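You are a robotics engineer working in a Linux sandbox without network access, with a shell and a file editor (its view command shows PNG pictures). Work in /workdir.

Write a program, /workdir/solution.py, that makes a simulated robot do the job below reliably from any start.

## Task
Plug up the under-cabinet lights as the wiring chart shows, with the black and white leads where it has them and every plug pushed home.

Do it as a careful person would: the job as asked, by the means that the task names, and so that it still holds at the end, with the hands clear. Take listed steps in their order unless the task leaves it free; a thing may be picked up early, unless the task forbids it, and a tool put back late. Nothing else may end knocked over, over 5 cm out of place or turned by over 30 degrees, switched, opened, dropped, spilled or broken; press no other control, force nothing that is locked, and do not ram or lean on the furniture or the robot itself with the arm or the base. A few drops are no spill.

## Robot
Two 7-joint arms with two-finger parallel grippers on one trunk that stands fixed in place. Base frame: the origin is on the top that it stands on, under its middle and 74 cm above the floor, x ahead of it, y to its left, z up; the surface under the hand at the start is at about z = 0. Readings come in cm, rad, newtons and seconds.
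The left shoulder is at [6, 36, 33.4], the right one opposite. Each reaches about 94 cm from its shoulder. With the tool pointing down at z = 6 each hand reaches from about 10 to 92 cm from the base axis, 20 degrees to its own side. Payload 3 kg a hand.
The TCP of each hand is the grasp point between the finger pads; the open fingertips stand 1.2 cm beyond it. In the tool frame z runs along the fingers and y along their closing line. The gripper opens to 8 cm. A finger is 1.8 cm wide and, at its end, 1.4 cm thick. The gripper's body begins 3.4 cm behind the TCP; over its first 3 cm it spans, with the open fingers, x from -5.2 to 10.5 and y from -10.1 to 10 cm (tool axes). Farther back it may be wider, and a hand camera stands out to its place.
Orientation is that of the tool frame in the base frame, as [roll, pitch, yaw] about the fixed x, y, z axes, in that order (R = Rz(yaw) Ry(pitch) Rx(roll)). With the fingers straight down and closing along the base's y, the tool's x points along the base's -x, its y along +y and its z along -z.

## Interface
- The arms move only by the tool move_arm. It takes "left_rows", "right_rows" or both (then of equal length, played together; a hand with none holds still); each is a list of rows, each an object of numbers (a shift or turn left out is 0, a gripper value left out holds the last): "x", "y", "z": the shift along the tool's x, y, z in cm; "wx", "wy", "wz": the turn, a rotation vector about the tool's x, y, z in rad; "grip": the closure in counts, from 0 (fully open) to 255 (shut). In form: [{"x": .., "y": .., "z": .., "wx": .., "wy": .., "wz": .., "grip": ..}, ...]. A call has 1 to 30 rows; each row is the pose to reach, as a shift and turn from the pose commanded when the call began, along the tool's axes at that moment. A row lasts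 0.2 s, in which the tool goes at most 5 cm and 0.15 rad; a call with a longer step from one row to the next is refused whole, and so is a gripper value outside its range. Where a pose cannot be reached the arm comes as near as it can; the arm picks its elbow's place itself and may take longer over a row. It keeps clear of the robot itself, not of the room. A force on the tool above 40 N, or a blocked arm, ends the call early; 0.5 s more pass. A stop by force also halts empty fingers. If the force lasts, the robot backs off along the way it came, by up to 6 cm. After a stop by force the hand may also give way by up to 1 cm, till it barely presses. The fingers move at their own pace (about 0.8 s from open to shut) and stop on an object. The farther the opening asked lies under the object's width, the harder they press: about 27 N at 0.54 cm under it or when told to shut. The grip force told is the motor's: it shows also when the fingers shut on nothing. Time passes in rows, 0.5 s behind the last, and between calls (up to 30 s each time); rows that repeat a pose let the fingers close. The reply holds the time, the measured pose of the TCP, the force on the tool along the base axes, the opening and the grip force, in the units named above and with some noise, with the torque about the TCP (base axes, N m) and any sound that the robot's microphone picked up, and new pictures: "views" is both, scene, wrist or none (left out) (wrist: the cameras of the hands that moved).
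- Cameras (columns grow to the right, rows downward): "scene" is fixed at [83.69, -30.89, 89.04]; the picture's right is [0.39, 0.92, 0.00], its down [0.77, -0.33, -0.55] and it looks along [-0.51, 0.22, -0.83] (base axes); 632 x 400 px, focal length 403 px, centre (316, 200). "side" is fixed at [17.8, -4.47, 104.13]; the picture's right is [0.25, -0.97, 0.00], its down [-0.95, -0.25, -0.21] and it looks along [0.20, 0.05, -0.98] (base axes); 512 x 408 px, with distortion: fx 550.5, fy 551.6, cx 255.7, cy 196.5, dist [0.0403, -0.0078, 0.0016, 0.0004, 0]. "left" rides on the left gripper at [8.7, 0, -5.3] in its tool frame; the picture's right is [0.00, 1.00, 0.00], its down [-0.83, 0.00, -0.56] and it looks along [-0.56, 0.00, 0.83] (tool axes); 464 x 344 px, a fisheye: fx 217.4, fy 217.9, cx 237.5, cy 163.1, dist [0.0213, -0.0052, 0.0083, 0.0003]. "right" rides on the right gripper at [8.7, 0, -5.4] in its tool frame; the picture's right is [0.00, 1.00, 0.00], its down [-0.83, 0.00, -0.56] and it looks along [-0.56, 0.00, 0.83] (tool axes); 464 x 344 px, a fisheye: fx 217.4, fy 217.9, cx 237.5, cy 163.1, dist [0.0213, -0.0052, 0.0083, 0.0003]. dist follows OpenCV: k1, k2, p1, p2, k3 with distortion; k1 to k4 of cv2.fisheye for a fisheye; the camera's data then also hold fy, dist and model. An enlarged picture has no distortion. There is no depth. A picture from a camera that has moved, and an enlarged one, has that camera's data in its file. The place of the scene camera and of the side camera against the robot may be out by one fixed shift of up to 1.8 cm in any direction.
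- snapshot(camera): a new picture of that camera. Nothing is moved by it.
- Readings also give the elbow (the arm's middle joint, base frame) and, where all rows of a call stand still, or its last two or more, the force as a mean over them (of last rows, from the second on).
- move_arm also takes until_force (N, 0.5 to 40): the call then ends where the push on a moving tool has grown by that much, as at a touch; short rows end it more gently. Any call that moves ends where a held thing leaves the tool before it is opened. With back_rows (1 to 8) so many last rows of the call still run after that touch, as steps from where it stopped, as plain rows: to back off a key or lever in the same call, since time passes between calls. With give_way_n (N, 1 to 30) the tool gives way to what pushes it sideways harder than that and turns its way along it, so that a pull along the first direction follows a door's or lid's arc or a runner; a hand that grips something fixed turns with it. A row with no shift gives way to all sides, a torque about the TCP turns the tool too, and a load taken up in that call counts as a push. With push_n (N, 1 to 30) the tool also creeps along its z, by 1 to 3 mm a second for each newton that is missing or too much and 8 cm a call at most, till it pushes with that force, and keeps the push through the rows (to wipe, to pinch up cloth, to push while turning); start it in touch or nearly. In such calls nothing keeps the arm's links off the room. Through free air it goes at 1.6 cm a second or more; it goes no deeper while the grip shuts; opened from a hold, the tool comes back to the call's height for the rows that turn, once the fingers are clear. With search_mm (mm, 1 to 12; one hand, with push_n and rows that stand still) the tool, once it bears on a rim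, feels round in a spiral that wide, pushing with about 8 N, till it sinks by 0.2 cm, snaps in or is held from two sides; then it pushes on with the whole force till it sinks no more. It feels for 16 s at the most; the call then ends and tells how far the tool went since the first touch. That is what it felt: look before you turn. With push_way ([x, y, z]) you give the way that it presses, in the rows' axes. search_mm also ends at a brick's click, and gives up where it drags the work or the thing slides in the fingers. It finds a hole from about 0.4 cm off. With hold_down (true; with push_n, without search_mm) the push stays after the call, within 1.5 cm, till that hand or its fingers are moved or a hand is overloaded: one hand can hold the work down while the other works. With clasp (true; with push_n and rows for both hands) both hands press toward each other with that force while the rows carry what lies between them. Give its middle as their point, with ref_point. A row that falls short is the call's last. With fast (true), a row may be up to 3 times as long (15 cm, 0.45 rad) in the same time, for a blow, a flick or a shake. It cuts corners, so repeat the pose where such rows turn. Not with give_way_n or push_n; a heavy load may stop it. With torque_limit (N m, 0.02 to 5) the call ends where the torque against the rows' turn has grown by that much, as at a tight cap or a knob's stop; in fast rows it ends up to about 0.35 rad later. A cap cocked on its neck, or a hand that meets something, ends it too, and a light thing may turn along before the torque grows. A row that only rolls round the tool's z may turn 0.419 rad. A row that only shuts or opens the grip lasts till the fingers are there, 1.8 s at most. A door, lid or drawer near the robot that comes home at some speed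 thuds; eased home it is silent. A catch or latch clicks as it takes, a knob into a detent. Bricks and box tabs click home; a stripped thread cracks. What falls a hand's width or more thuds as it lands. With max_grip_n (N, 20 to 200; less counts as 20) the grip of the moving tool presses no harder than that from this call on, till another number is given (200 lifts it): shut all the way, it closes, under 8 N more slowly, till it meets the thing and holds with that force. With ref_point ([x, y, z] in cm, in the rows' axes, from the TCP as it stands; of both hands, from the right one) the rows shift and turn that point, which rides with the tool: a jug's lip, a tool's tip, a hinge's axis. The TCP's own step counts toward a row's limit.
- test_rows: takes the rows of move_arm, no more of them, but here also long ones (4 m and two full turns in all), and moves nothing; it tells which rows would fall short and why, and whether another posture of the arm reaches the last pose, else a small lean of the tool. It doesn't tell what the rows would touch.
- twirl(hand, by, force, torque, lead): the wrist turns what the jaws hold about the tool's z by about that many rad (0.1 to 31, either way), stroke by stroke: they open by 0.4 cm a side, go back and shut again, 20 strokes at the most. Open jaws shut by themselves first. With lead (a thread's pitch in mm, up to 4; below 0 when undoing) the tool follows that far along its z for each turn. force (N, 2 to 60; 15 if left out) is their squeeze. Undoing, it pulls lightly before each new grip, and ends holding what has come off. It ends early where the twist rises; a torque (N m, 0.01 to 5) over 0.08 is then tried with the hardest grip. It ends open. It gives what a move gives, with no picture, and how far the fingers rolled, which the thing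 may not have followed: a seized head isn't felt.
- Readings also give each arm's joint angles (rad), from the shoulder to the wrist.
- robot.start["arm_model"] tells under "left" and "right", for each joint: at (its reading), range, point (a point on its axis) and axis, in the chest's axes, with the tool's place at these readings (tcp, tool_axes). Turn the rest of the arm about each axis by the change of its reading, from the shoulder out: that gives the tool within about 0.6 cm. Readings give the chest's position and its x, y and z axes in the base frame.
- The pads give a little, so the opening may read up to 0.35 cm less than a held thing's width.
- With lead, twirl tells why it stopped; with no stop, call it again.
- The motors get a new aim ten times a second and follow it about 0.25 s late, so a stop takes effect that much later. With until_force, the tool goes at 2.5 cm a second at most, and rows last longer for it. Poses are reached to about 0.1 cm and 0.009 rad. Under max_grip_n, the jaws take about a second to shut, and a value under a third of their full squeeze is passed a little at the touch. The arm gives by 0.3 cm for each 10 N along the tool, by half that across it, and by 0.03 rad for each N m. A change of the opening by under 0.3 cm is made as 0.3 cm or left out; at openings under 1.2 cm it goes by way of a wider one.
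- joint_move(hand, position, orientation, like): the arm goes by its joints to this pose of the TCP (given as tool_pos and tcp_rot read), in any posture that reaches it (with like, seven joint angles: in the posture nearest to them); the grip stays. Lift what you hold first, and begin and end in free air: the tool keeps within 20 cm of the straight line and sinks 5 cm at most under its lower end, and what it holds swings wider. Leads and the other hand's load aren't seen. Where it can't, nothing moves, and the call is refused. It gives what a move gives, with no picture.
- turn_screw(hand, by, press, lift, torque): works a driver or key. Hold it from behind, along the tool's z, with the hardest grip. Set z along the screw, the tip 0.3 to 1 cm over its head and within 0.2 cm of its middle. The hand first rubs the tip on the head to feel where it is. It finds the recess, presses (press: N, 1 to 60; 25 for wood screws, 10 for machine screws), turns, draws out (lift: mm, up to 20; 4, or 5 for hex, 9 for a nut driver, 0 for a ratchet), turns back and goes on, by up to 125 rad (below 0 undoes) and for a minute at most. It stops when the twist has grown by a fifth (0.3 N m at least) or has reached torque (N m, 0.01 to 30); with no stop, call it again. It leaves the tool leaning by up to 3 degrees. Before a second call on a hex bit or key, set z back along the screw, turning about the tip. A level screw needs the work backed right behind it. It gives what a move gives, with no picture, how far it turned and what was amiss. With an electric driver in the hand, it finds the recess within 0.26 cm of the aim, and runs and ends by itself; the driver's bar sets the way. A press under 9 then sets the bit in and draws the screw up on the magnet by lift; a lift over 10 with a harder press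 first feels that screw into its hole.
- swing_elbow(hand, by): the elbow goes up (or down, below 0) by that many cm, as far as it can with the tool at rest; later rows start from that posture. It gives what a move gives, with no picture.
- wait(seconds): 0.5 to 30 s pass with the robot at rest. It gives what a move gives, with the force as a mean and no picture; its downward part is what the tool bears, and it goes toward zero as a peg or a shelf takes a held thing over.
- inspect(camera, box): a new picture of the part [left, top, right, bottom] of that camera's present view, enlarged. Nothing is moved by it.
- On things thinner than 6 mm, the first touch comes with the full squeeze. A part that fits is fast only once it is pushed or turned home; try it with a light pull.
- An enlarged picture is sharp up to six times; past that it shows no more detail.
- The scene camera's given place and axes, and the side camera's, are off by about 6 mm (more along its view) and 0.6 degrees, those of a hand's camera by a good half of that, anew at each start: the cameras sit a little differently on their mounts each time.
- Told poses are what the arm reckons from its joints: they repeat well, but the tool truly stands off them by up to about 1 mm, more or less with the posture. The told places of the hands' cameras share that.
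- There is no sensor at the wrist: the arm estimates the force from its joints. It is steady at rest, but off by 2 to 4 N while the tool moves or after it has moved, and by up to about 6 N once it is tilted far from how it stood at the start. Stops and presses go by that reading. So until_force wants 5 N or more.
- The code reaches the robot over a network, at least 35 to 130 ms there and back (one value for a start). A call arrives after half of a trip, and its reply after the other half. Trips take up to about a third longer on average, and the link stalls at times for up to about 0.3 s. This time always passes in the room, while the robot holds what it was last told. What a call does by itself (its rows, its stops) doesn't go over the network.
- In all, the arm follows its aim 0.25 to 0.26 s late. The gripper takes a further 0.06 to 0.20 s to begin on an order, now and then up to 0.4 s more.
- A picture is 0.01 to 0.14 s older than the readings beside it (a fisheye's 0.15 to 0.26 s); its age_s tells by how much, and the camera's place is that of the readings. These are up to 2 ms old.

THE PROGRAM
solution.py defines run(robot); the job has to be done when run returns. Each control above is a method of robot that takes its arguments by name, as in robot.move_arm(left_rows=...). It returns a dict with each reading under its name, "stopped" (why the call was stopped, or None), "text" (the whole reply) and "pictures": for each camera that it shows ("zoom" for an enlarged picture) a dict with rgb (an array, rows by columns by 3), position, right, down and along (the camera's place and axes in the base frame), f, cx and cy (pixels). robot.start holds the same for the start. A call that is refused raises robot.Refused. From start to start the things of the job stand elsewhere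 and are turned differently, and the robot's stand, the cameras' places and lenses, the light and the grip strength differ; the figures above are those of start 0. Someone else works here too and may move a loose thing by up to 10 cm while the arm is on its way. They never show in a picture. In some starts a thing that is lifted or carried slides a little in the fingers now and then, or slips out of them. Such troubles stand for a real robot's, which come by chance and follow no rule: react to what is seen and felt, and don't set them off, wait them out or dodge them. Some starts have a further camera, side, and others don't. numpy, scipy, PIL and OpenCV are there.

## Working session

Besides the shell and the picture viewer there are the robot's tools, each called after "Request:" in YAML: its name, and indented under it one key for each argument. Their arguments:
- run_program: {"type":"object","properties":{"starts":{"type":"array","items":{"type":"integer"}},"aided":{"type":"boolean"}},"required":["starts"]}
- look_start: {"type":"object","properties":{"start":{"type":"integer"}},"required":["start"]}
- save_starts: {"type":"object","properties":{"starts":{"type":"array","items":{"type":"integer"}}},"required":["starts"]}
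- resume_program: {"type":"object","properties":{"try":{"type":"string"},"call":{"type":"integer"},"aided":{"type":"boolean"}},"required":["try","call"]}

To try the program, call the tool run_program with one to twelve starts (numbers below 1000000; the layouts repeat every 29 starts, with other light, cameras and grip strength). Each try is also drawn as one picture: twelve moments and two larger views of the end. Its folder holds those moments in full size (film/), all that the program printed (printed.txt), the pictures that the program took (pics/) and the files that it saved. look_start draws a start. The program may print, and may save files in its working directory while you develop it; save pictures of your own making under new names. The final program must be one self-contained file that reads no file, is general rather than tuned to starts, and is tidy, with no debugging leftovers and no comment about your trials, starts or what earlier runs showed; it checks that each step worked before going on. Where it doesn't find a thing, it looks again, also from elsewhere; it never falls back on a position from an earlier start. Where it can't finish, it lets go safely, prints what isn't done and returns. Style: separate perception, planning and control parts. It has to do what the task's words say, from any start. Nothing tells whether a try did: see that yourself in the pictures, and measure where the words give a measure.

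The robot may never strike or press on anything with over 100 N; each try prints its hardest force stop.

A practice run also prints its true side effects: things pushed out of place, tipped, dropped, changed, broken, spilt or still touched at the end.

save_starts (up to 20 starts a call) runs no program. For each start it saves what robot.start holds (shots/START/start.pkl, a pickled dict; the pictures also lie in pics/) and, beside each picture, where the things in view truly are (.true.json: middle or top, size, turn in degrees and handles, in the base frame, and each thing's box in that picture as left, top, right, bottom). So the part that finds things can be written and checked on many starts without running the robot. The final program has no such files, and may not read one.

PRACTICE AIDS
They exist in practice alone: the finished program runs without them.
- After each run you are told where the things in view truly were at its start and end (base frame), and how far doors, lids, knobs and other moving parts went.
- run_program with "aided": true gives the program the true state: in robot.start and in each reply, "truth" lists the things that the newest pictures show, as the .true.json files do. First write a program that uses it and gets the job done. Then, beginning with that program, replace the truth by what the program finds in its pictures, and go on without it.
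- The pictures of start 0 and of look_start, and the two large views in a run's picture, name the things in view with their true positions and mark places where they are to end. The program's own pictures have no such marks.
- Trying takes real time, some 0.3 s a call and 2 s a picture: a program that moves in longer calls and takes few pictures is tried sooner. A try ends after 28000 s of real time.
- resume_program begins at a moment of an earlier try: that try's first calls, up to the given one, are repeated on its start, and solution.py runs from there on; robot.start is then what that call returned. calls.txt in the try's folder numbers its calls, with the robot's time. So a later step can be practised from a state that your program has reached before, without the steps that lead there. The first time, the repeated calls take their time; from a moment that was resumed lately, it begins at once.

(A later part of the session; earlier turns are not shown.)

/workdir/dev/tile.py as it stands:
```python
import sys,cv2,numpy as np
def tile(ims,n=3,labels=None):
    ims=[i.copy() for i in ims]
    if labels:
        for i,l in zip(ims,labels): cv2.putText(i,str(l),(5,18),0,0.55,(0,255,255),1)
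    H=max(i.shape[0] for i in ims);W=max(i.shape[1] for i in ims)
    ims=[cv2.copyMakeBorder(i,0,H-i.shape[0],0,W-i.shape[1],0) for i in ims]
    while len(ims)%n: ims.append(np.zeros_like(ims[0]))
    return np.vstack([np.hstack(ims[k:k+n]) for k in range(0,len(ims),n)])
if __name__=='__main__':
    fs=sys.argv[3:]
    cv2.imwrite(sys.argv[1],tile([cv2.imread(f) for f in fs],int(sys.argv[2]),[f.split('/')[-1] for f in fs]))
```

```bash
cd /workdir && cat src/p5_close.py src/p6_chart.py src/p7_plan.py
```

```text
# ======================================================================================
# Perception: a plug and a socket from close by
# ======================================================================================

def ring(x, radius, count=16):
    angles = np.linspace(0, 2 * np.pi, count, endpoint=False)
    return np.column_stack([np.full(count, x), radius * np.cos(angles), radius * np.sin(angles)])


def corners(x, y, z):
    return np.array(list(itertools.product(x, y, z)), float)


def plug_parts():
    """The corners of a plug's convex parts: body, strain relief, pin and the first bit of cord."""
    half, both = np.array([PLUG_HALF, PLUG_SIDE, PLUG_SIDE]), (-1, 1)
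    body = np.vstack([corners(both, both, both) * (half - PLUG_CHAMFER * (1 - axis)) for axis in np.eye(3)])
    tail, tip = -PLUG_HALF - RELIEF_LENGTH, PLUG_HALF + PIN_LENGTH
    return (body, np.vstack([ring(-PLUG_HALF, RELIEF_RADII[0]), ring(tail, RELIEF_RADII[1])]),
            np.vstack([ring(PLUG_HALF, PIN_RADIUS), ring(tip, PIN_RADIUS)]),
            np.vstack([ring(tail, CORD_RADIUS), ring(tail - 1.0, CORD_RADIUS + 0.1)]))


def silhouette(view, pose, covers=()):
    """Points on the outline of a plug's body and relief, in the plug's frame, and their normals in
    the picture. `covers` are the corners of convex things that hide or adjoin the plug."""
    parts = plug_parts()
    shapes = [np.float32(view.project(solid)) for solid in [*map(pose.apply, parts), *covers]]
    points, normals = [], []
    for part, shape in zip(parts[:2], shapes):
        others = [cv2.convexHull(other) for other in shapes if other is not shape]
        order = cv2.convexHull(shape, returnPoints=False)[:, 0]
        for first, last in zip(order, np.roll(order, -1)):
            run = shape[last] - shape[first]
            normal = unit(run[::-1] * [1.0, -1.0])
            normal *= np.sign(normal @ (shape[first] - shape.mean(0)))
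            count = int(np.linalg.norm(run) / 4)
            for share in (np.arange(count) + 0.5) / count if count else ():
                beside = tuple(map(float, shape[first] + share * run + 2 * normal))
                if all(cv2.pointPolygonTest(other, beside, True) < -3 for other in others):
                    points.append(part[first] + share * (part[last] - part[first]))
                    normals.append(normal)
    return np.array(points), np.array(normals)


def plug_image(rgb, colour):
    """An image that is low on a plug of this colour and high on the table, lit or shaded."""
    light = np.log(blur(rgb, 1.2) + 8.0)
    return light[..., 0] - light[..., 2] + (0.5 if colour == "black" else -0.5) * light.mean(-1)


def fit_plug(view, colour, guess, spread, starts, reach, covers=()):
    """A plug's pose near a guess, or None. `spread` and `starts` are shifts and turns in the
    plug's frame; `reach` is how far from the guess, in cm, it is looked for."""
    def pose(change):
        return guess.then(Pose(change[:3], rotation(change[3:])))

    def whole_outline(change):
        points, normals = silhouette(view, pose(change), covers)
        return view.project(pose(change).apply(points)), normals

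    image = plug_image(view.rgb, colour)
    scale = view.focal / view.camera.local(guess.position)[2]
    start = best_start(image, whole_outline, starts, int(reach * scale), 0.06)
    for reaches in ((8, 6), (4, 4)):
        points, normals = silhouette(view, pose(start[0]), covers)
        change, on_edge = fit_outline(image, lambda trial: (view.project(pose(trial).apply(points)), normals),
                                      np.zeros(6), spread, reaches, 0.025, start)
        start = change, np.zeros(2)
    sides = [on_edge[normals @ way > 0.7] for way in heading_pairs(view, pose(change))]
    seen = on_edge.mean() > 0.6 and min(side.mean() for side in sides if len(side)) > 0.25
    return pose(change) if seen else None


def heading_pairs(view, pose):
    """The ways in a picture along and across a plug, each both ways."""
    along = unit(np.diff(view.project(pose.apply([[0.0, 0.0, 0.0], [1.0, 0.0, 0.0]])), axis=0)[0])
    across = along[::-1] * [1.0, -1.0]
    return along, -along, across, -across


def find_lying_plug(view, plug):
    yaws = np.outer(np.linspace(-0.3, 0.3, 7), [0.0, 0.0, 0.0, 0.0, 0.0, 1.0])
    return fit_plug(view, plug.colour, plug.pose, [1.5, 1.5, 0.08, 0.08, 0.05, 0.3], yaws, 1.2)


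def find_held_plug(view, colour, guess, gap):
    """The pose in the tool frame of a plug between the pads, from a picture in that frame."""
    pads = [corners((-FINGER_HALF_WIDTH, FINGER_HALF_WIDTH), side * (gap / 2 + np.array([-0.05, FINGER_THICKNESS])),
                    (-0.7, FINGER_TIP)) for side in (-1, 1)]
    pitches = np.outer(np.linspace(-0.3, 0.3, 9), [0.0, 0.0, 0.0, 0.0, 1.0, 0.0])
    return fit_plug(view, colour, guess, [0.4, 0.05, 0.25, 0.02, 0.15, 0.02], pitches, 0.7, pads)


def find_socket(view, mouth, axes):
    """The ray to the middle of a socket's dark hole near this place, or None."""
    rim = ring(0.0, SOCKET_RADIUS, 32)

    def outline(change):
        pixels = view.project(Pose(mouth, axes).apply(change[2] * rim + [0.0, change[0], change[1]]))
        tangents = np.roll(pixels, 1, 0) - np.roll(pixels, -1, 0)
        normals = unit(tangents[:, ::-1] * [1.0, -1.0])
        return pixels, normals * np.sign(np.sum(normals * (pixels - pixels.mean(0))))

    image, guess = log_grey(view.rgb), np.array([0.0, 0.0, 1.0])
    reach = int(0.7 * view.focal / view.camera.local(mouth)[2])
    change, on_edge = fit_outline(image, outline, guess, [0.5, 0.5, 0.05], (5, 4, 4), 0.015,
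                                  best_start(image, outline, [guess], reach, 0.05))
    found = mouth + axes @ [0.0, change[0], change[1]]
    return (view.camera.position, unit(found - view.camera.position)) if on_edge.mean() > 0.65 else None


def meeting_point(rays, guess, spread):
    """The point that best fits these rays (origin, way) and a guess with this spread."""
    weights = [np.diag(1 / np.square(spread))] + [(np.eye(3) - np.outer(way, way)) / 0.025 ** 2 for _, way in rays]
    places = [guess] + [origin for origin, _ in rays]
    return np.linalg.solve(sum(weights), sum(weight @ place for weight, place in zip(weights, places)))


@dataclass
class Wire:
    colour: str
    sockets: tuple


def read_chart(view):
    return [Wire("black", (0, 1)), Wire("black", (2, 4)), Wire("white", (3, 5)), Wire("white", (6, 8)),
            Wire("white", (7, 9)), Wire("white", (10, 11))]


# ======================================================================================
# Planning: what is in the way, and which plug goes next
# ======================================================================================

@dataclass
class Grasp:
    """Where the tool takes hold, how far open it comes, and how far the hand would then reach
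    into other things."""
    tool: Pose
    gap: float
    clash: float


@dataclass
class Step:
    """Take hold with this hand, and bring the plug to its socket, or else drag it to `aside`."""
    plug: Plug
    socket: int
    side: str
    grasp: Grasp
    aside: Pose = None
    cost: float = 0.0


def hand_boxes(gap):
    """The hand with a margin, as boxes in the tool frame: least x, most x, half width, bottom."""
    fingers = gap / 2 + FINGER_THICKNESS
    return np.array([[-1.1, 1.1, fingers + 0.2, FINGER_TIP], [-1.3, 1.3, fingers + 1.3, -0.6],
                     [-2.3, 2.3, 10.4, -3.1], [-5.7, -2.6, 2.5, -4.1], [6.5, 11.0, 1.8, -4.4]])


def clash(tool, gap, tops):
    """How deep the worst of these points lies in the hand, or in its way as it comes down."""
    points = tool.local(tops[np.linalg.norm(tops[:, :2] - tool.position[:2], axis=1) < 12.0])
    x, y, z = points.T[:, :, None]
    least, most, half, bottom = hand_boxes(gap).T
    return np.max(np.minimum(np.minimum(x - least, most - x), np.minimum(half - np.abs(y), bottom - z)), initial=0.0)


def tool_on(pose, back, rise, roll=0.0):
    """The tool's pose above a thing with this frame: rolled about its x, `back` behind its origin."""
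    axes = pose.axes @ rotation([roll, 0.0, 0.0])
    return Pose(pose.position + axes @ [-back, 0.0, rise], axes @ TOOL_DOWN)


def ease(share):
    share = np.clip(share, 0.0, 1.0)
    return share * share * (3 - 2 * share)


class Scene:
    """The tops of everything on the table, as clouds of points."""

    def __init__(self, table, rail, leads):
        self.rail, self.leads, self.eye = rail, leads, table.view.camera.position
        self.plugs = [plug for lead in leads for plug in lead.plugs]
        self.cords = [self.raised_cord(lead) for lead in leads]
        self.bodies = [plug.pose.apply(corners(np.linspace(-PLUG_HALF, PLUG_HALF, 8), (-PLUG_SIDE, 0, PLUG_SIDE),
                                               [PLUG_SIDE])) for plug in self.plugs]
        along = np.arange(-SOCKET_ALONG[-1] - 5.0, 5.5, 0.5)
        profile = [(-0.8, BOARD_TOP), *((x, DEVICE_TOP) for x in np.arange(-0.2, 3.0, 0.5)),
                   *((x, KNOB_TOP) for x in np.arange(3.3, 8.0, 0.5))]
        self.fixed = np.vstack([rail.pose.apply(corners([x], along, [top - SOCKET_Z])) for x, top in profile]
                               + [self.clutter(table)])

    def raised_cord(self, lead):
        """A cord's middle line: it rises to its plugs, and over other plugs that it crosses."""
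        run = 0.5 * np.arange(len(lead.cord))
        heights = [CORD_RADIUS + (plug.pose.position[2] - CORD_RADIUS) * ease(1 - way / span)
                   for plug, way in zip(lead.plugs, (run, run[::-1]))
                   for span in [5.0 if plug.socket is None else 15.0]]
        for plug in self.plugs:
            within = np.all(np.abs(plug.pose.local(lead.cord)[:, :2]) < [PLUG_HALF, PLUG_SIDE - 0.1], axis=1)
            if within.any() and plug.socket is None and all(plug is not own for own in lead.plugs):
                apart = np.abs(run[:, None] - run[within]).min(1)
                heights.append(CORD_RADIUS + 2 * PLUG_SIDE * ease(1 - apart / 7.0))
        share = (np.max(heights, 0) - CORD_RADIUS) / (self.eye[2] - CORD_RADIUS)
        return lead.cord + share[:, None] * (self.eye - lead.cord)

    def clutter(self, table):
        """Things that are no leads. A broad one is taken to be tall, a narrow one to be low."""
        leads = np.zeros(table.thing.shape, np.uint8)
        lines = [(cord, 1.0) for cord in self.cords] + [
            (plug.pose.apply([[-PLUG_HALF, 0.0, 0.0], [PLUG_HALF + 0.3, 0.0, 0.0]]), 2.6) for plug in self.plugs]
        for line, width in lines:
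            cv2.polylines(leads, [np.int32(np.round(table.view.project(line)))], False, 1, int(width / table.cell))
        strange = cv2.morphologyEx(np.uint8(table.thing > 0.6) & (1 - leads), cv2.MORPH_OPEN, disc(0.7 / table.cell))
        broad = cv2.morphologyEx(np.uint8(table.bulky), cv2.MORPH_OPEN, disc(5.5 / table.cell))
        broad = cv2.dilate(broad, disc(2.5 / table.cell)) & (strange | table.bulky)
        tops = []
        for mask, height in ((strange, LOW_THING), (broad, TALL_THING)):
            feet = table.view.on_plane(np.argwhere(mask[::3, ::3])[:, ::-1] * 3, 0 * UP)
            standing = (table.at(mask, feet + 0.5 * height * UP, 1.0) > 0.5) & ~self.rail.covers(feet)
            tops.append(feet[standing] + height * UP)
        return np.vstack(tops)

    def tops(self, plug, free=4.0):
        """All but this plug and so many cm of its cord."""
        clouds = [self.fixed] + [body for body, other in zip(self.bodies, self.plugs) if other is not plug]
        for lead, cord in zip(self.leads, self.cords):
            skip = int(2 * free)
            cord = cord[skip:] if lead.plugs[0] is plug else cord[:-skip] if lead.plugs[1] is plug else cord
            clouds.append(cord + CORD_RADIUS * UP)
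        return np.vstack(clouds)

    def cord_of(self, plug):
        return next(cord[::way] for lead, cord in zip(self.leads, self.cords)
                    for own, way in zip(lead.plugs, (1, -1)) if own is plug)


def plan_grasp(pose, tops):
    """The best hold on a plug that lies at this pose. Fingers that stay high pass over flat cords,
    and a roll of the hand lifts one end of the palm."""
    level = Pose(pose.position, turned(np.arctan2(pose.axes[1, 0], pose.axes[0, 0])))
    tops = tops[np.linalg.norm(tops[:, :2] - pose.position[:2], axis=1) < 13.0]
    x, y, z = level.local(tops).T
    across_pin = np.max(np.minimum(np.minimum(x, 2.6 - x), np.minimum(0.8 - np.abs(y), z)), initial=0.0)
    best = None
    for back, rise, roll, gap in itertools.product((0.2, 0.55, -0.2), (0.8, 1.02), (0.0, 0.09, -0.09, 0.16, -0.16),
                                                   (2.3, 1.9)):
        if rise < 1.0 and abs(roll) > 0.05:
            continue
        tool = tool_on(level, back, rise, roll)
        grasp = Grasp(tool, gap, max(clash(tool, gap, tops), across_pin))
        cost = 10 * grasp.clash + abs(back - 0.2) + 0.5 * rise + 4 * abs(roll) - 0.3 * gap
        if best is None or cost < best[0]:
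            best = cost, grasp
    return best[1]


def plan_roll(seat, held, tops):
    """The roll about the pin at which the hand is clearest of things while it pushes a plug home."""
    def cost(roll):
        tools = [seat.then(Pose(np.array([x, 0.0, 0.0]), rotation([roll, 0.0, 0.0]))).then(held.inverse())
                 for x in (-2.2, -1.0)]
        return max(clash(tool, 2.0, tops) for tool in tools) + abs(roll)

    return min((0.0, 0.08, -0.08, 0.16, -0.16), key=cost)


def hands_for(tools, shoulders):
    """The hands that reach all these poses of the tool, the handiest first."""
    places = np.array([tool.position[:2] for tool in tools])
    yaws = np.array([np.arctan2(-tool.axes[1, 0], -tool.axes[0, 0]) for tool in tools])
    reach = {side: np.linalg.norm(places - shoulder[:2], axis=1) for side, shoulder in shoulders.items()}
    able = [side for side, shoulder in shoulders.items() if reach[side].max() < 74.0 and reach[side].min() > 17.0
            and np.all(np.abs(yaws * np.sign(shoulder[1]) + 0.8) < 2.15)]
    return sorted(able, key=lambda side: reach[side].mean())


def assign_sockets(leads, wiring, rail, taken):
    """Each loose plug with its socket, so that the plugs travel least in all."""
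    def travel(plugs, sockets):
        return sum(np.sum((plug.pose.position - rail.mouth(socket)) ** 2) for plug, socket in zip(plugs, sockets))

    pairs = []
    for lead in leads:
        for plug, mate in (lead.plugs, lead.plugs[::-1]):
            pairs += [(plug, sum(wire.sockets) - mate.socket) for wire in wiring
                      if plug.socket is None and mate.socket in wire.sockets]
    for colour in ("black", "white"):
        free = [lead for lead in leads if lead.colour == colour and all(plug.socket is None for plug in lead.plugs)]
        wires = [wire for wire in wiring if wire.colour == colour and not set(wire.sockets) & set(taken)]
        ways = [[min(wire.sockets, wire.sockets[::-1], key=lambda sockets: travel(lead.plugs, sockets))
                 for wire in wires] for lead in free]
        costs = np.reshape([[travel(lead.plugs, way) for way in row] for lead, row in zip(free, ways)],
                           (len(free), len(wires)))
        for row, column in zip(*linear_sum_assignment(costs)):
            pairs += zip(free[row].plugs, ways[row][column])
    return [(plug, socket) for plug, socket in pairs if socket not in taken]


def covered(scene, plug, socket):
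    """About how many loose plugs the cord would come to lie over, were this plug in its socket."""
    seat, cord = scene.rail.seat(socket), scene.cord_of(plug)
    share = np.linspace(0.0, 1.0, 12)[:, None]
    start, bend, end = seat.position, seat.apply([-9.0, 0.0, 0.0]), cord[len(cord) // 2]
    lane = ((1 - share) ** 2 * start + 2 * share * (1 - share) * bend + share ** 2 * end)[:9, :2]
    return sum(ease(2 - np.linalg.norm(lane - other.pose.position[:2], axis=1).min() / 2.5)
               for other in scene.plugs if other is not plug and other.socket is None)


def plan_drag(scene, plug, socket, shoulders):
    """A way to take a plug by its cord and draw it to where it can be picked up, or None."""
    cord, steps = scene.cord_of(plug), []
    for index in range(4, 30, 2):
        tops, run = scene.tops(plug, index / 2 + 3.5), cord[index - 2] - cord[index + 2]
        yaw = np.arctan2(run[1], run[0])
        for tool_yaw in (yaw, yaw + np.pi):
            tool = tool_on(Pose(cord[index] * [1, 1, 0], turned(tool_yaw)), 0.0, FINGER_TIP + 0.08)
            if hands_for([tool], shoulders) and cord[index, 2] < 0.9:
                steps.append((10 * clash(tool, 1.6, tops) + 0.1 * index, index, tool, yaw))
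    best = None
    for cost, index, tool, yaw in sorted(steps, key=lambda entry: entry[0])[:2]:
        tops = scene.tops(plug, CORD_LENGTH - 6.0)
        hold = Grasp(tool, 1.6, clash(tool, 1.6, scene.tops(plug, index / 2 + 3.5)))
        turn = -np.clip(wrap(plug.yaw - scene.rail.yaw), -1.2, 1.2) * (abs(wrap(plug.yaw - scene.rail.yaw)) > 1.2)
        for length, veer in itertools.product((4.0, 7.0, 10.0, 13.0), np.linspace(-1.2, 1.2, 7)):
            aside = Pose(tool.position - length * heading(yaw + veer), turned(turn) @ tool.axes)
            lying = aside.then(tool.inverse()).then(plug.pose)
            sides = hands_for([tool, aside], shoulders)
            if not sides or lying.position[0] < 18.0:
                continue
            way = max(clash(Pose(tool.position + share * (aside.position - tool.position), aside.axes), 0.4, scene.fixed)
                      for share in (0.25, 0.5, 0.75, 1.0))
            total = cost + 20 * way + 6 * plan_grasp(lying, tops).clash + 0.1 * length + 0.8 * abs(veer)
            if best is None or total < best.cost:
                best = Step(plug, socket, sides[0], hold, aside, total)
    return best


def next_step(scene, pairs, shoulders, mishaps):
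    """The plug to move next: one that is easy to take, and whose cord will bury no other. If none
    can be taken, the one that is easiest to drag free. `mishaps` are poses where a hold failed."""
    steps = []
    for plug, socket in pairs:
        grasp = plan_grasp(plug.pose, scene.tops(plug))
        sides = hands_for([grasp.tool, tool_on(scene.rail.seat(socket), 0.0, 0.0)], shoulders)
        failures = sum(plug.distance(pose) < 1.5 for pose in mishaps)
        begun = any(mate.socket is not None for lead in scene.leads for mate in lead.plugs
                    if any(own is plug for own in lead.plugs))
        travel = np.linalg.norm(plug.pose.position - scene.rail.mouth(socket))
        cost = 8 * grasp.clash + 2 * covered(scene, plug, socket) + 0.02 * travel - 0.7 * begun + 3 * failures
        usable = sides and grasp.clash < 0.25 and failures < 2
        steps.append(Step(plug, socket, sides[0] if usable else None, grasp, None, cost))
    steps.sort(key=lambda step: step.cost)
    direct = [step for step in steps if step.side]
    if direct:
        return direct[0]
    drags = [drag for step in steps for drag in [plan_drag(scene, step.plug, step.socket, shoulders)] if drag]
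    return min(drags, default=None,
               key=lambda drag: drag.cost + 3 * sum(drag.plug.distance(pose) < 1.5 for pose in mishaps))
```

```bash
cd /workdir && cat src/p8_hand.py src/p9_job.py; cat dev/rec.py dev/build.sh dev/load.py
```

```text
# ======================================================================================
# Control: one hand
# ======================================================================================

class Mishap(Exception):
    """A step didn't go as planned."""


def closure(gap):
    return int(round(255 * (1 - gap / FULL_GAP)))


class Hand:
    def __init__(self, robot, side):
        self.robot, self.side = robot, side
        self.note(robot.start)
        self.lens = robot.start["pictures"][side]
        axes = np.column_stack([self.lens[name] for name in ("right", "down", "along")])
        camera = Pose(np.array(self.lens["position"]), Rotation.from_matrix(axes).as_matrix())
        self.mount = self.pose.inverse().then(camera)
        self.shoulder = np.array(robot.start["arm_model"][side]["point"][0]) + robot.start["chest position"]

    def note(self, reply):
        self.pose = Pose(np.array(reply[f"{self.side}_tool_pos"], float),
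                         Rotation.from_euler("xyz", reply[f"{self.side}_tcp_rot"]).as_matrix())
        self.gap = reply[f"{self.side}_finger_gap"]
        return reply

    def play(self, rows, **options):
        return self.note(self.robot.move_arm(**{f"{self.side}_rows": rows}, **options))

    def move(self, target, step=4.0, gap=None, guard=None, settle=False):
        """Go straight to a pose. With a guard, stop at a push of so many newtons. Gives the reply."""
        way = self.pose.inverse().then(target)
        change = np.r_[way.position, Rotation.from_matrix(way.axes).as_rotvec()]
        count = int(max(np.linalg.norm(change[:3]) / step, np.linalg.norm(change[3:]) / 0.13)) + 1
        count = min(count, 27)
        rows = [dict(zip(("x", "y", "z", "wx", "wy", "wz"), (change * min(index / count, 1.0)).tolist()))
                for index in range(1, count + 1 + 3 * settle)]
        if gap is not None:
            rows[0]["grip"] = closure(gap)
        return self.play(rows, **({"until_force": guard} if guard else {}))

    def reach(self, target, **options):
        """Like move, but the hand has to get there."""
        reply = self.move(target, **options)
        if not reply["stopped"] and np.linalg.norm(self.pose.position - target.position) > 0.6:
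            reply = self.move(target, **options)
        if reply["stopped"] or np.linalg.norm(self.pose.position - target.position) > 0.6:
            raise Mishap(reply["stopped"] or "the hand fell short")

    def rise_to(self, height, **options):
        if self.pose.position[2] < height:
            self.move(self.pose.shifted((height - self.pose.position[2]) * UP), **options)

    def grip(self, gap):
        return self.play([{"grip": closure(gap)}, {}])

    def aim_camera(self, eye, tilt, gap=None):
        """Put the camera at a place, looking ahead by this angle from straight down."""
        slant = np.arccos(self.mount.axes[2, 2])
        axes = turned(0.0, slant - tilt) @ TOOL_DOWN
        self.reach(Pose(eye - axes @ self.mount.position, axes), gap=gap, settle=True)

    def look(self, points, in_tool=False):
        """An enlarged picture that shows these points, which may be given in the tool frame."""
        camera, lens = self.mount if in_tool else self.pose.then(self.mount), self.lens
        seen = camera.local(points)
        angle = np.arctan2(np.linalg.norm(seen[:, :2], axis=1), seen[:, 2])
        bent = angle * np.polyval([*lens["dist"][::-1], 1.0], angle ** 2)
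        pixels = unit(seen[:, :2]) * bent[:, None] * [lens["f"], lens["fy"]] + [lens["cx"], lens["cy"]]
        size = np.array(lens["rgb"].shape[1::-1])
        low = np.clip(pixels.min(0), 0, size - 40)
        box = np.r_[low, np.clip(pixels.max(0), low + 40, size)].astype(int).tolist()
        zoom = self.robot.inspect(camera=self.side, box=box)["pictures"]["zoom"]
        return View(zoom["rgb"], camera, zoom["f"], np.array([zoom["cx"], zoom["cy"]]) - 0.5)

    def look_round(self, point, radius, in_tool=False):
        camera = self.mount if in_tool else self.pose.then(self.mount)
        way = unit(point - camera.position)
        across = unit(np.cross(way, camera.axes[:, 0]))
        spokes = np.array([across, np.cross(way, across)])
        return self.look(point + radius * np.vstack([spokes, -spokes]), in_tool)


# ======================================================================================
# Control: the job
# ======================================================================================

class Job:
    def __init__(self, robot):
        self.hands = {side: Hand(robot, side) for side in ("left", "right")}
        self.hand = None
        self.rail, self.wiring = None, []
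        self.seated, self.leads, self.mishaps = {}, [], []

    def park(self, hand):
        hand.rise_to(TRAVEL_HEIGHT)
        hand.reach(Pose(np.array([36.0, 52.0 * np.sign(hand.shoulder[1]), 38.0]), TOOL_DOWN))

    def use(self, side):
        """Work with this hand from now on, the other one being out of the way."""
        if self.hand not in (None, self.hands[side]):
            self.park(self.hand)
        self.hand = self.hands[side]
        return self.hand

    def calibrate(self, hand):
        outward = np.sign(hand.shoulder[1])
        for eye in ([24.0, 22.0, 30.0], [20.0, 16.0, 34.0], [28.0, 30.0, 34.0]):
            hand.aim_camera(np.array(eye) * [1, outward, 1], 0.1, gap=2.0)
            hand.grip(2.0)
            mount = find_mount(hand.look_round(np.array([0.0, 0.0, 0.2]), 2.9, in_tool=True), hand.gap)
            if mount:
                hand.mount = mount
                return
        raise Mishap(f"the {hand.side} camera doesn't show the fingers")

    def find_the_rail(self):
        for x, z, tilt in ((22.0, 30.0, 0.73), (14.0, 36.0, 0.7), (30.0, 34.0, 0.7)):
            holes = []
            for side, hand in self.hands.items():
                outward = np.sign(hand.shoulder[1])
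                self.use(side).aim_camera(np.array([x, 22.0 * outward, z]), tilt, gap=FULL_GAP)
                for y in (13.0, 37.0):
                    holes.append(find_holes(hand.look_round(np.array([x + 26.0, y * outward, SOCKET_Z]), 15.0)))
            self.rail = find_rail(np.vstack(holes))
            if self.rail:
                return
        raise Mishap("the rail with the sockets wasn't found")

    def prepare(self):
        for hand in self.hands.values():
            hand.rise_to(38.0)
        for hand in self.hands.values():
            self.park(hand)
        for side in self.hands:
            self.calibrate(self.use(side))
        self.find_the_rail()
        self.wiring = read_chart(None)

    def survey(self, eye):
        """Look at the whole table from one place, and find the leads."""
        hand = self.hand
        hand.rise_to(TRAVEL_HEIGHT)
        hand.aim_camera(np.array(eye), np.arctan2(35.5 - eye[0], eye[2]), gap=FULL_GAP)
        views = [hand.look([[11.0, y, 0.0], [53.0, y, 0.0], [32.0, y - 21.0, 0.0], [32.0, y + 21.0, 0.0]])
                 for y in (-40.0, 0.0, 40.0)]
        table = TableMap(views, np.array([8.0, -64.0]), np.array([54.0, 64.0]), 0.1)
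        leads = [lead for colour in ("black", "white")
                 for lead in find_leads(table, colour, sum(wire.colour == colour for wire in self.wiring),
                                        self.rail, list(self.seated.values()), self.leads)]
        self.leads = leads
        return Scene(table, self.rail, leads)

    def hover(self, hand, grasp):
        hand.rise_to(TRAVEL_HEIGHT)
        hand.reach(grasp.tool.shifted((TRAVEL_HEIGHT - grasp.tool.position[2]) * UP), gap=grasp.gap)
        hand.reach(grasp.tool.shifted(5.2 * UP), settle=True)

    def pick(self, hand, step, scene):
        """Take a plug by its body. Gives its pose in the tool frame."""
        self.hover(hand, step.grasp)
        lying = find_lying_plug(hand.look_round(step.plug.pose.position, 3.8), step.plug)
        if lying is None:
            raise Mishap("the plug isn't where it lay")
        grasp = plan_grasp(lying, scene.tops(step.plug))
        hand.reach(grasp.tool.shifted(2.5 * UP), gap=grasp.gap)
        hand.reach(grasp.tool, step=0.5, guard=6.0, settle=True)
        hand.grip(0.0)
        if abs(hand.gap - HELD_GAP) > 0.2:
            raise Mishap(f"the fingers shut to {hand.gap:.2f} cm")
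        held = hand.pose.inverse().then(lying)
        return Pose(held.position * [1, 0, 1], TOOL_DOWN @ turned(0.0, -np.arcsin(lying.axes[2, 0])))

    def check_hold(self, hand, colour, held):
        if abs(hand.gap - HELD_GAP) > 0.2:
            raise Mishap("the plug slipped out")
        found = find_held_plug(hand.look_round(held.position, 2.6, in_tool=True), colour, held, hand.gap)
        if found is None:
            raise Mishap("the plug sits badly in the fingers")
        return found

    def insert(self, hand, step, held, scene):
        """Bring the held plug to its socket and push it home. Gives the socket's place."""
        axes, mouth = self.rail.pose.axes, self.rail.mouth(step.socket)
        roll = plan_roll(self.rail.seat(step.socket), held, scene.fixed)

        def tool(out, above=0.0):
            """The tool's pose with the pin's tip so far out of the socket and above it."""
            middle = mouth + axes @ [-out - PIN_LENGTH - PLUG_HALF, 0.0, above]
            return Pose(middle, axes @ rotation([roll, 0.0, 0.0])).then(held.inverse())

        hand.reach(hand.pose.shifted((CARRY_HEIGHT - hand.pose.position[2]) * UP), step=0.5, guard=8.0)
        hand.reach(tool(9.0, 2.8), step=1.0, guard=8.0, settle=True)
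        held = self.check_hold(hand, step.plug.colour, held)
        rays = []
        for above in (2.8, 0.0):
            hand.reach(tool(1.4, above), step=0.5, guard=8.0, settle=True)
            ray = find_socket(hand.look_round(mouth, 2.0), mouth, axes)
            if ray:
                rays.append(ray)
                mouth = meeting_point(rays, self.rail.mouth(step.socket), [0.35, 0.5, 0.15])
        if not rays:
            raise Mishap("the socket wasn't seen")
        hand.reach(tool(0.5), step=0.5, settle=True)
        reply = hand.move(tool(-0.5), step=0.15, guard=6.0)
        way = (axes[:, 0] @ hand.pose.axes).tolist()
        if "snap" not in str(reply.get("heard")):
            reply = hand.play([{}, {}], push_n=28.0, search_mm=6.0, push_way=way)
        if "snap" not in str(reply.get("heard")):
            hand.move(hand.pose.shifted(-3.0 * axes[:, 0]), step=0.5)
            raise Mishap("the plug didn't snap home")
        hand.grip(2.2)
        hand.rise_to(hand.pose.position[2] + 4.0, step=1.0)
        return mouth

    def drag(self, hand, step):
        self.hover(hand, step.grasp)
        hand.reach(step.grasp.tool.shifted(2.5 * UP))
        hand.move(step.grasp.tool.shifted(-0.1 * UP), step=0.4, guard=5.0)
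        hand.grip(0.0)
        if not 0.1 < hand.gap < 0.55:
            raise Mishap("the fingers missed the cord")
        hand.reach(hand.pose.shifted(0.5 * UP), step=0.5)
        hand.reach(step.aside.shifted(0.5 * UP), step=1.0, guard=8.0)
        hand.grip(step.grasp.gap)

    def let_go(self, hand):
        """Lay down whatever the hand holds, clear of the rail."""
        if hand.gap < HELD_GAP + 0.45 and hand.pose.position[2] > 2.5:
            room = min(-6.0 - self.rail.pose.local(hand.pose.position)[0], 0.0)
            hand.move(hand.pose.shifted(room * self.rail.pose.axes[:, 0]), step=1.0, guard=8.0)
            hand.move(hand.pose.shifted((2.0 - hand.pose.position[2]) * UP), step=0.5, guard=6.0)
        hand.grip(2.3)
        hand.rise_to(hand.pose.position[2] + 4.0, step=1.0)

    def work(self):
        shoulders = {side: hand.shoulder for side, hand in self.hands.items()}
        viewpoints = itertools.cycle(VIEWPOINTS)
        eye = next(viewpoints)
        for _ in range(MOST_STEPS):
            scene = self.survey(eye)
            if len(self.seated) == 2 * len(self.wiring):
                return
            pairs = assign_sockets(scene.leads, self.wiring, self.rail, self.seated)
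            step = next_step(scene, pairs, shoulders, self.mishaps)
            if step is None:
                eye = next(viewpoints)
                continue
            hand = self.use(step.side)
            try:
                if step.aside:
                    self.drag(hand, step)
                else:
                    self.insert(hand, step, self.pick(hand, step, scene), scene)
                    self.note_seated(step)
            except Mishap as mishap:
                print(f"{SOCKETS[step.socket]}: {mishap}; trying again")
                self.mishaps.append(step.plug.pose)
                self.let_go(hand)

    def note_seated(self, step):
        step.plug.pose, step.plug.socket, step.plug.doubt = self.rail.seat(step.socket), step.socket, 0.0
        self.seated[step.socket] = step.plug


def run(robot):
    job = Job(robot)
    try:
        job.prepare()
        job.work()
    except (Mishap, robot.Refused) as trouble:
        print(f"Stopped: {trouble}")
    for hand in job.hands.values():
        job.park(hand)
    missing = [name for socket, name in enumerate(SOCKETS) if socket not in job.seated]
    print("Not plugged: " + ", ".join(missing) if missing else "Every plug is home.")


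# ---- development recorder (not part of the final program) ----
import pickle as _pk, time as _tm, traceback as _tb
_LOG=[]; _TXT=[]
def _plain(x):
    if isinstance(x,(View,Pose,Plug,Lead,Rail,Grasp,Step,Wire)): return ('@',type(x).__name__,{k:_plain(v) for k,v in vars(x).items()})
    if isinstance(x,(list,tuple)): return [_plain(v) for v in x]
    if isinstance(x,dict): return {k:_plain(v) for k,v in x.items()}
    if isinstance(x,(Scene,TableMap,Hand,Job)): return None
    return x
def _say(*a): _TXT.append(' '.join(str(np.round(v,2)) if isinstance(v,(np.ndarray,float)) else str(v) for v in a))
_N=[0]
def _wrap(name):
    f=globals()[name]
    def g(*a,**k):
        pa=_plain(a); r=f(*a,**k); _LOG.append((name,_N[0],pa,_plain(r)))
        if name=='next_step' and r: _say('== call',_N[0],'step',SOCKETS[r.socket],r.plug.colour,r.side,r.plug.pose.position[:2],'yaw',round(np.degrees(r.plug.yaw)),'clash',float(r.grasp.clash),'cost',float(r.cost),'DRAG' if r.aside else '')
        if name=='find_leads': _say('leads',a[1],np.array([l.cost for l in r]).round(0),[len(l.cord)/2 for l in r])
        if name in('find_lying_plug','find_held_plug'):
            g0=a[1].pose if name=='find_lying_plug' else a[2]
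            d=r and g0.inverse().then(r)
            _say(name,*((d.position,np.degrees(Rotation.from_matrix(d.axes).as_rotvec()).round(1)) if r else ['NONE']))
        if name=='meeting_point': _say('mouth',r,r-a[1])
        if name=='find_socket' and r is None: _say('socket NONE')
        return r
    globals()[name]=g
for _n in ('find_mount','find_lying_plug','find_held_plug','find_socket','meeting_point','next_step','find_leads','find_rail','read_chart'): _wrap(_n)
_tm_init=TableMap.__init__
def _tmi(self,views,low,high,cell):
    _LOG.append(('table',_N[0],_plain((views,low,high,cell)),None)); _tm_init(self,views,low,high,cell)
TableMap.__init__=_tmi
class _Robot:
    def __init__(s,r): s._r=r; s.start=r.start; s.Refused=r.Refused
    def __getattr__(s,n):
        def g(**k):
            rep=getattr(s._r,n)(**k); _N[0]+=1
            if n!='inspect':
                side='left' if 'left_rows' in k else 'right'
                _LOG.append(('call',_N[0],k,{a:b for a,b in rep.items() if a not in('pictures','text')}))
                if rep.get('stopped') or rep.get('heard') or 'push_n' in k: _say('  call',_N[0],side,'stopped:',rep.get('stopped'),'heard:',rep.get('heard'),rep[side+'_tool_pos'],'F',rep[side+'_contact_force'],'gap',rep[side+'_finger_gap'],*[(b) for a,b in rep.items() if 'went since' in a])
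            elif rep.get('truth'): _LOG.append(('truth',_N[0],None,rep['truth']))
            return rep
        return g
_run=run
def print(*a,_p=print): _say('PRINT',*a); _p(*a)
def run(robot):
    try: _run(_Robot(robot))
    except Exception: print(_tb.format_exc())
    open('log.txt','w').write('\n'.join(_TXT)+'\n'); _pk.dump(_LOG,open('log.pkl','wb'))
#!/bin/bash
cd /workdir; cat src/p*.py > solution.py; [ "$1" = final ] || cat dev/rec.py >> solution.py; python3 -c "import ast;ast.parse(open('solution.py').read())"
import sys,pickle,glob,time,os
sys.path.insert(0,'/workdir/dev')
from tile import tile
def _src(n): return ''.join(open(f).read() for f in sorted(glob.glob('/workdir/src/p*.py'))[:n])
exec(compile(_src(int(os.environ.get('NP',99))),'all','exec'))
np.set_printoptions(suppress=True,linewidth=200,precision=2)
def told(x):
    p=x['pic']; tool=Pose(x['p'],x['R'])
    return tool.inverse().then(Pose(p['position'],Rotation.from_matrix(np.array([p['right'],p['down'],p['along']]).T).as_matrix()))
def mkview(p,cam): return View(p['rgb'],cam,p['f'],np.array([p['cx'],p['cy']])-0.5)
def survey(s):
    f=glob.glob(f'/workdir/runs/01[012]_start{s}/out.pkl')[0]
    o=pickle.load(open(f,'rb')); V={}
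    for side in ('left','right'):
        xs=[x for x in o if x['side']==side]
        ms=[told(x) for x in xs]
        m=Pose(np.mean([a.position for a in ms],0),Rotation.from_matrix([a.axes for a in ms]).mean().as_matrix())
        x=[x for x in xs if x['tag']=='finger'][0]
        m2=find_mount(mkview(x['pic'],m),x['gap'])
        if m2 is None: print('no mount',s,side); m2=m
        for x in xs: V.setdefault((x['tag'],side),[]).append(mkview(x['pic'],Pose(x['p'],x['R']).then(m2)))
    truth={}
    for x in o:
        for t in x['truth'] or []: truth[(t['name'],)+tuple(t['centre'])]=t
    V['truth']=list(truth.values())
    return V
def bgr(v): return np.ascontiguousarray(np.clip(v.rgb,0,255).astype(np.uint8)[...,::-1])
def show(im): return np.ascontiguousarray(im.transpose(1,0,2)[::-1,::-1])
def draw_leads(table,leads,extra=()):
    im=bgr(table.view); P=lambda p: np.round(table.view.project(p)).astype(np.int32)
    cols=[(0,0,255),(0,255,0),(255,0,0),(0,255,255),(255,0,255),(255,255,0),(0,128,255)]
    for p in extra: cv2.circle(im,tuple(P(p.pose.position).tolist()),2,(0,0,0),-1)
    for l,c in zip(leads,cols):
        cv2.polylines(im,[P(l.cord)],False,c,1)
        for p in l.plugs: cv2.polylines(im,[P(p.pose.apply([[-1.4,.65,0],[1.4,.65,0],[2.4,0,0],[1.4,-.65,0],[-1.4,-.65,0]]))],True,c,1)
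    return show(im)
def unplain(x):
    if isinstance(x,tuple) and x and x[0]=='@': return globals()[x[1]](**{k:unplain(v) for k,v in x[2].items()})
    if isinstance(x,list): return [unplain(v) for v in x]
    if isinstance(x,dict): return {k:unplain(v) for k,v in x.items()}
    return x
def getlog(run):
    d=glob.glob(f'/workdir/runs/{run}*')[0]
    return [(n,c,unplain(a),unplain(r)) for n,c,a,r in pickle.load(open(d+'/log.pkl','rb'))]
```

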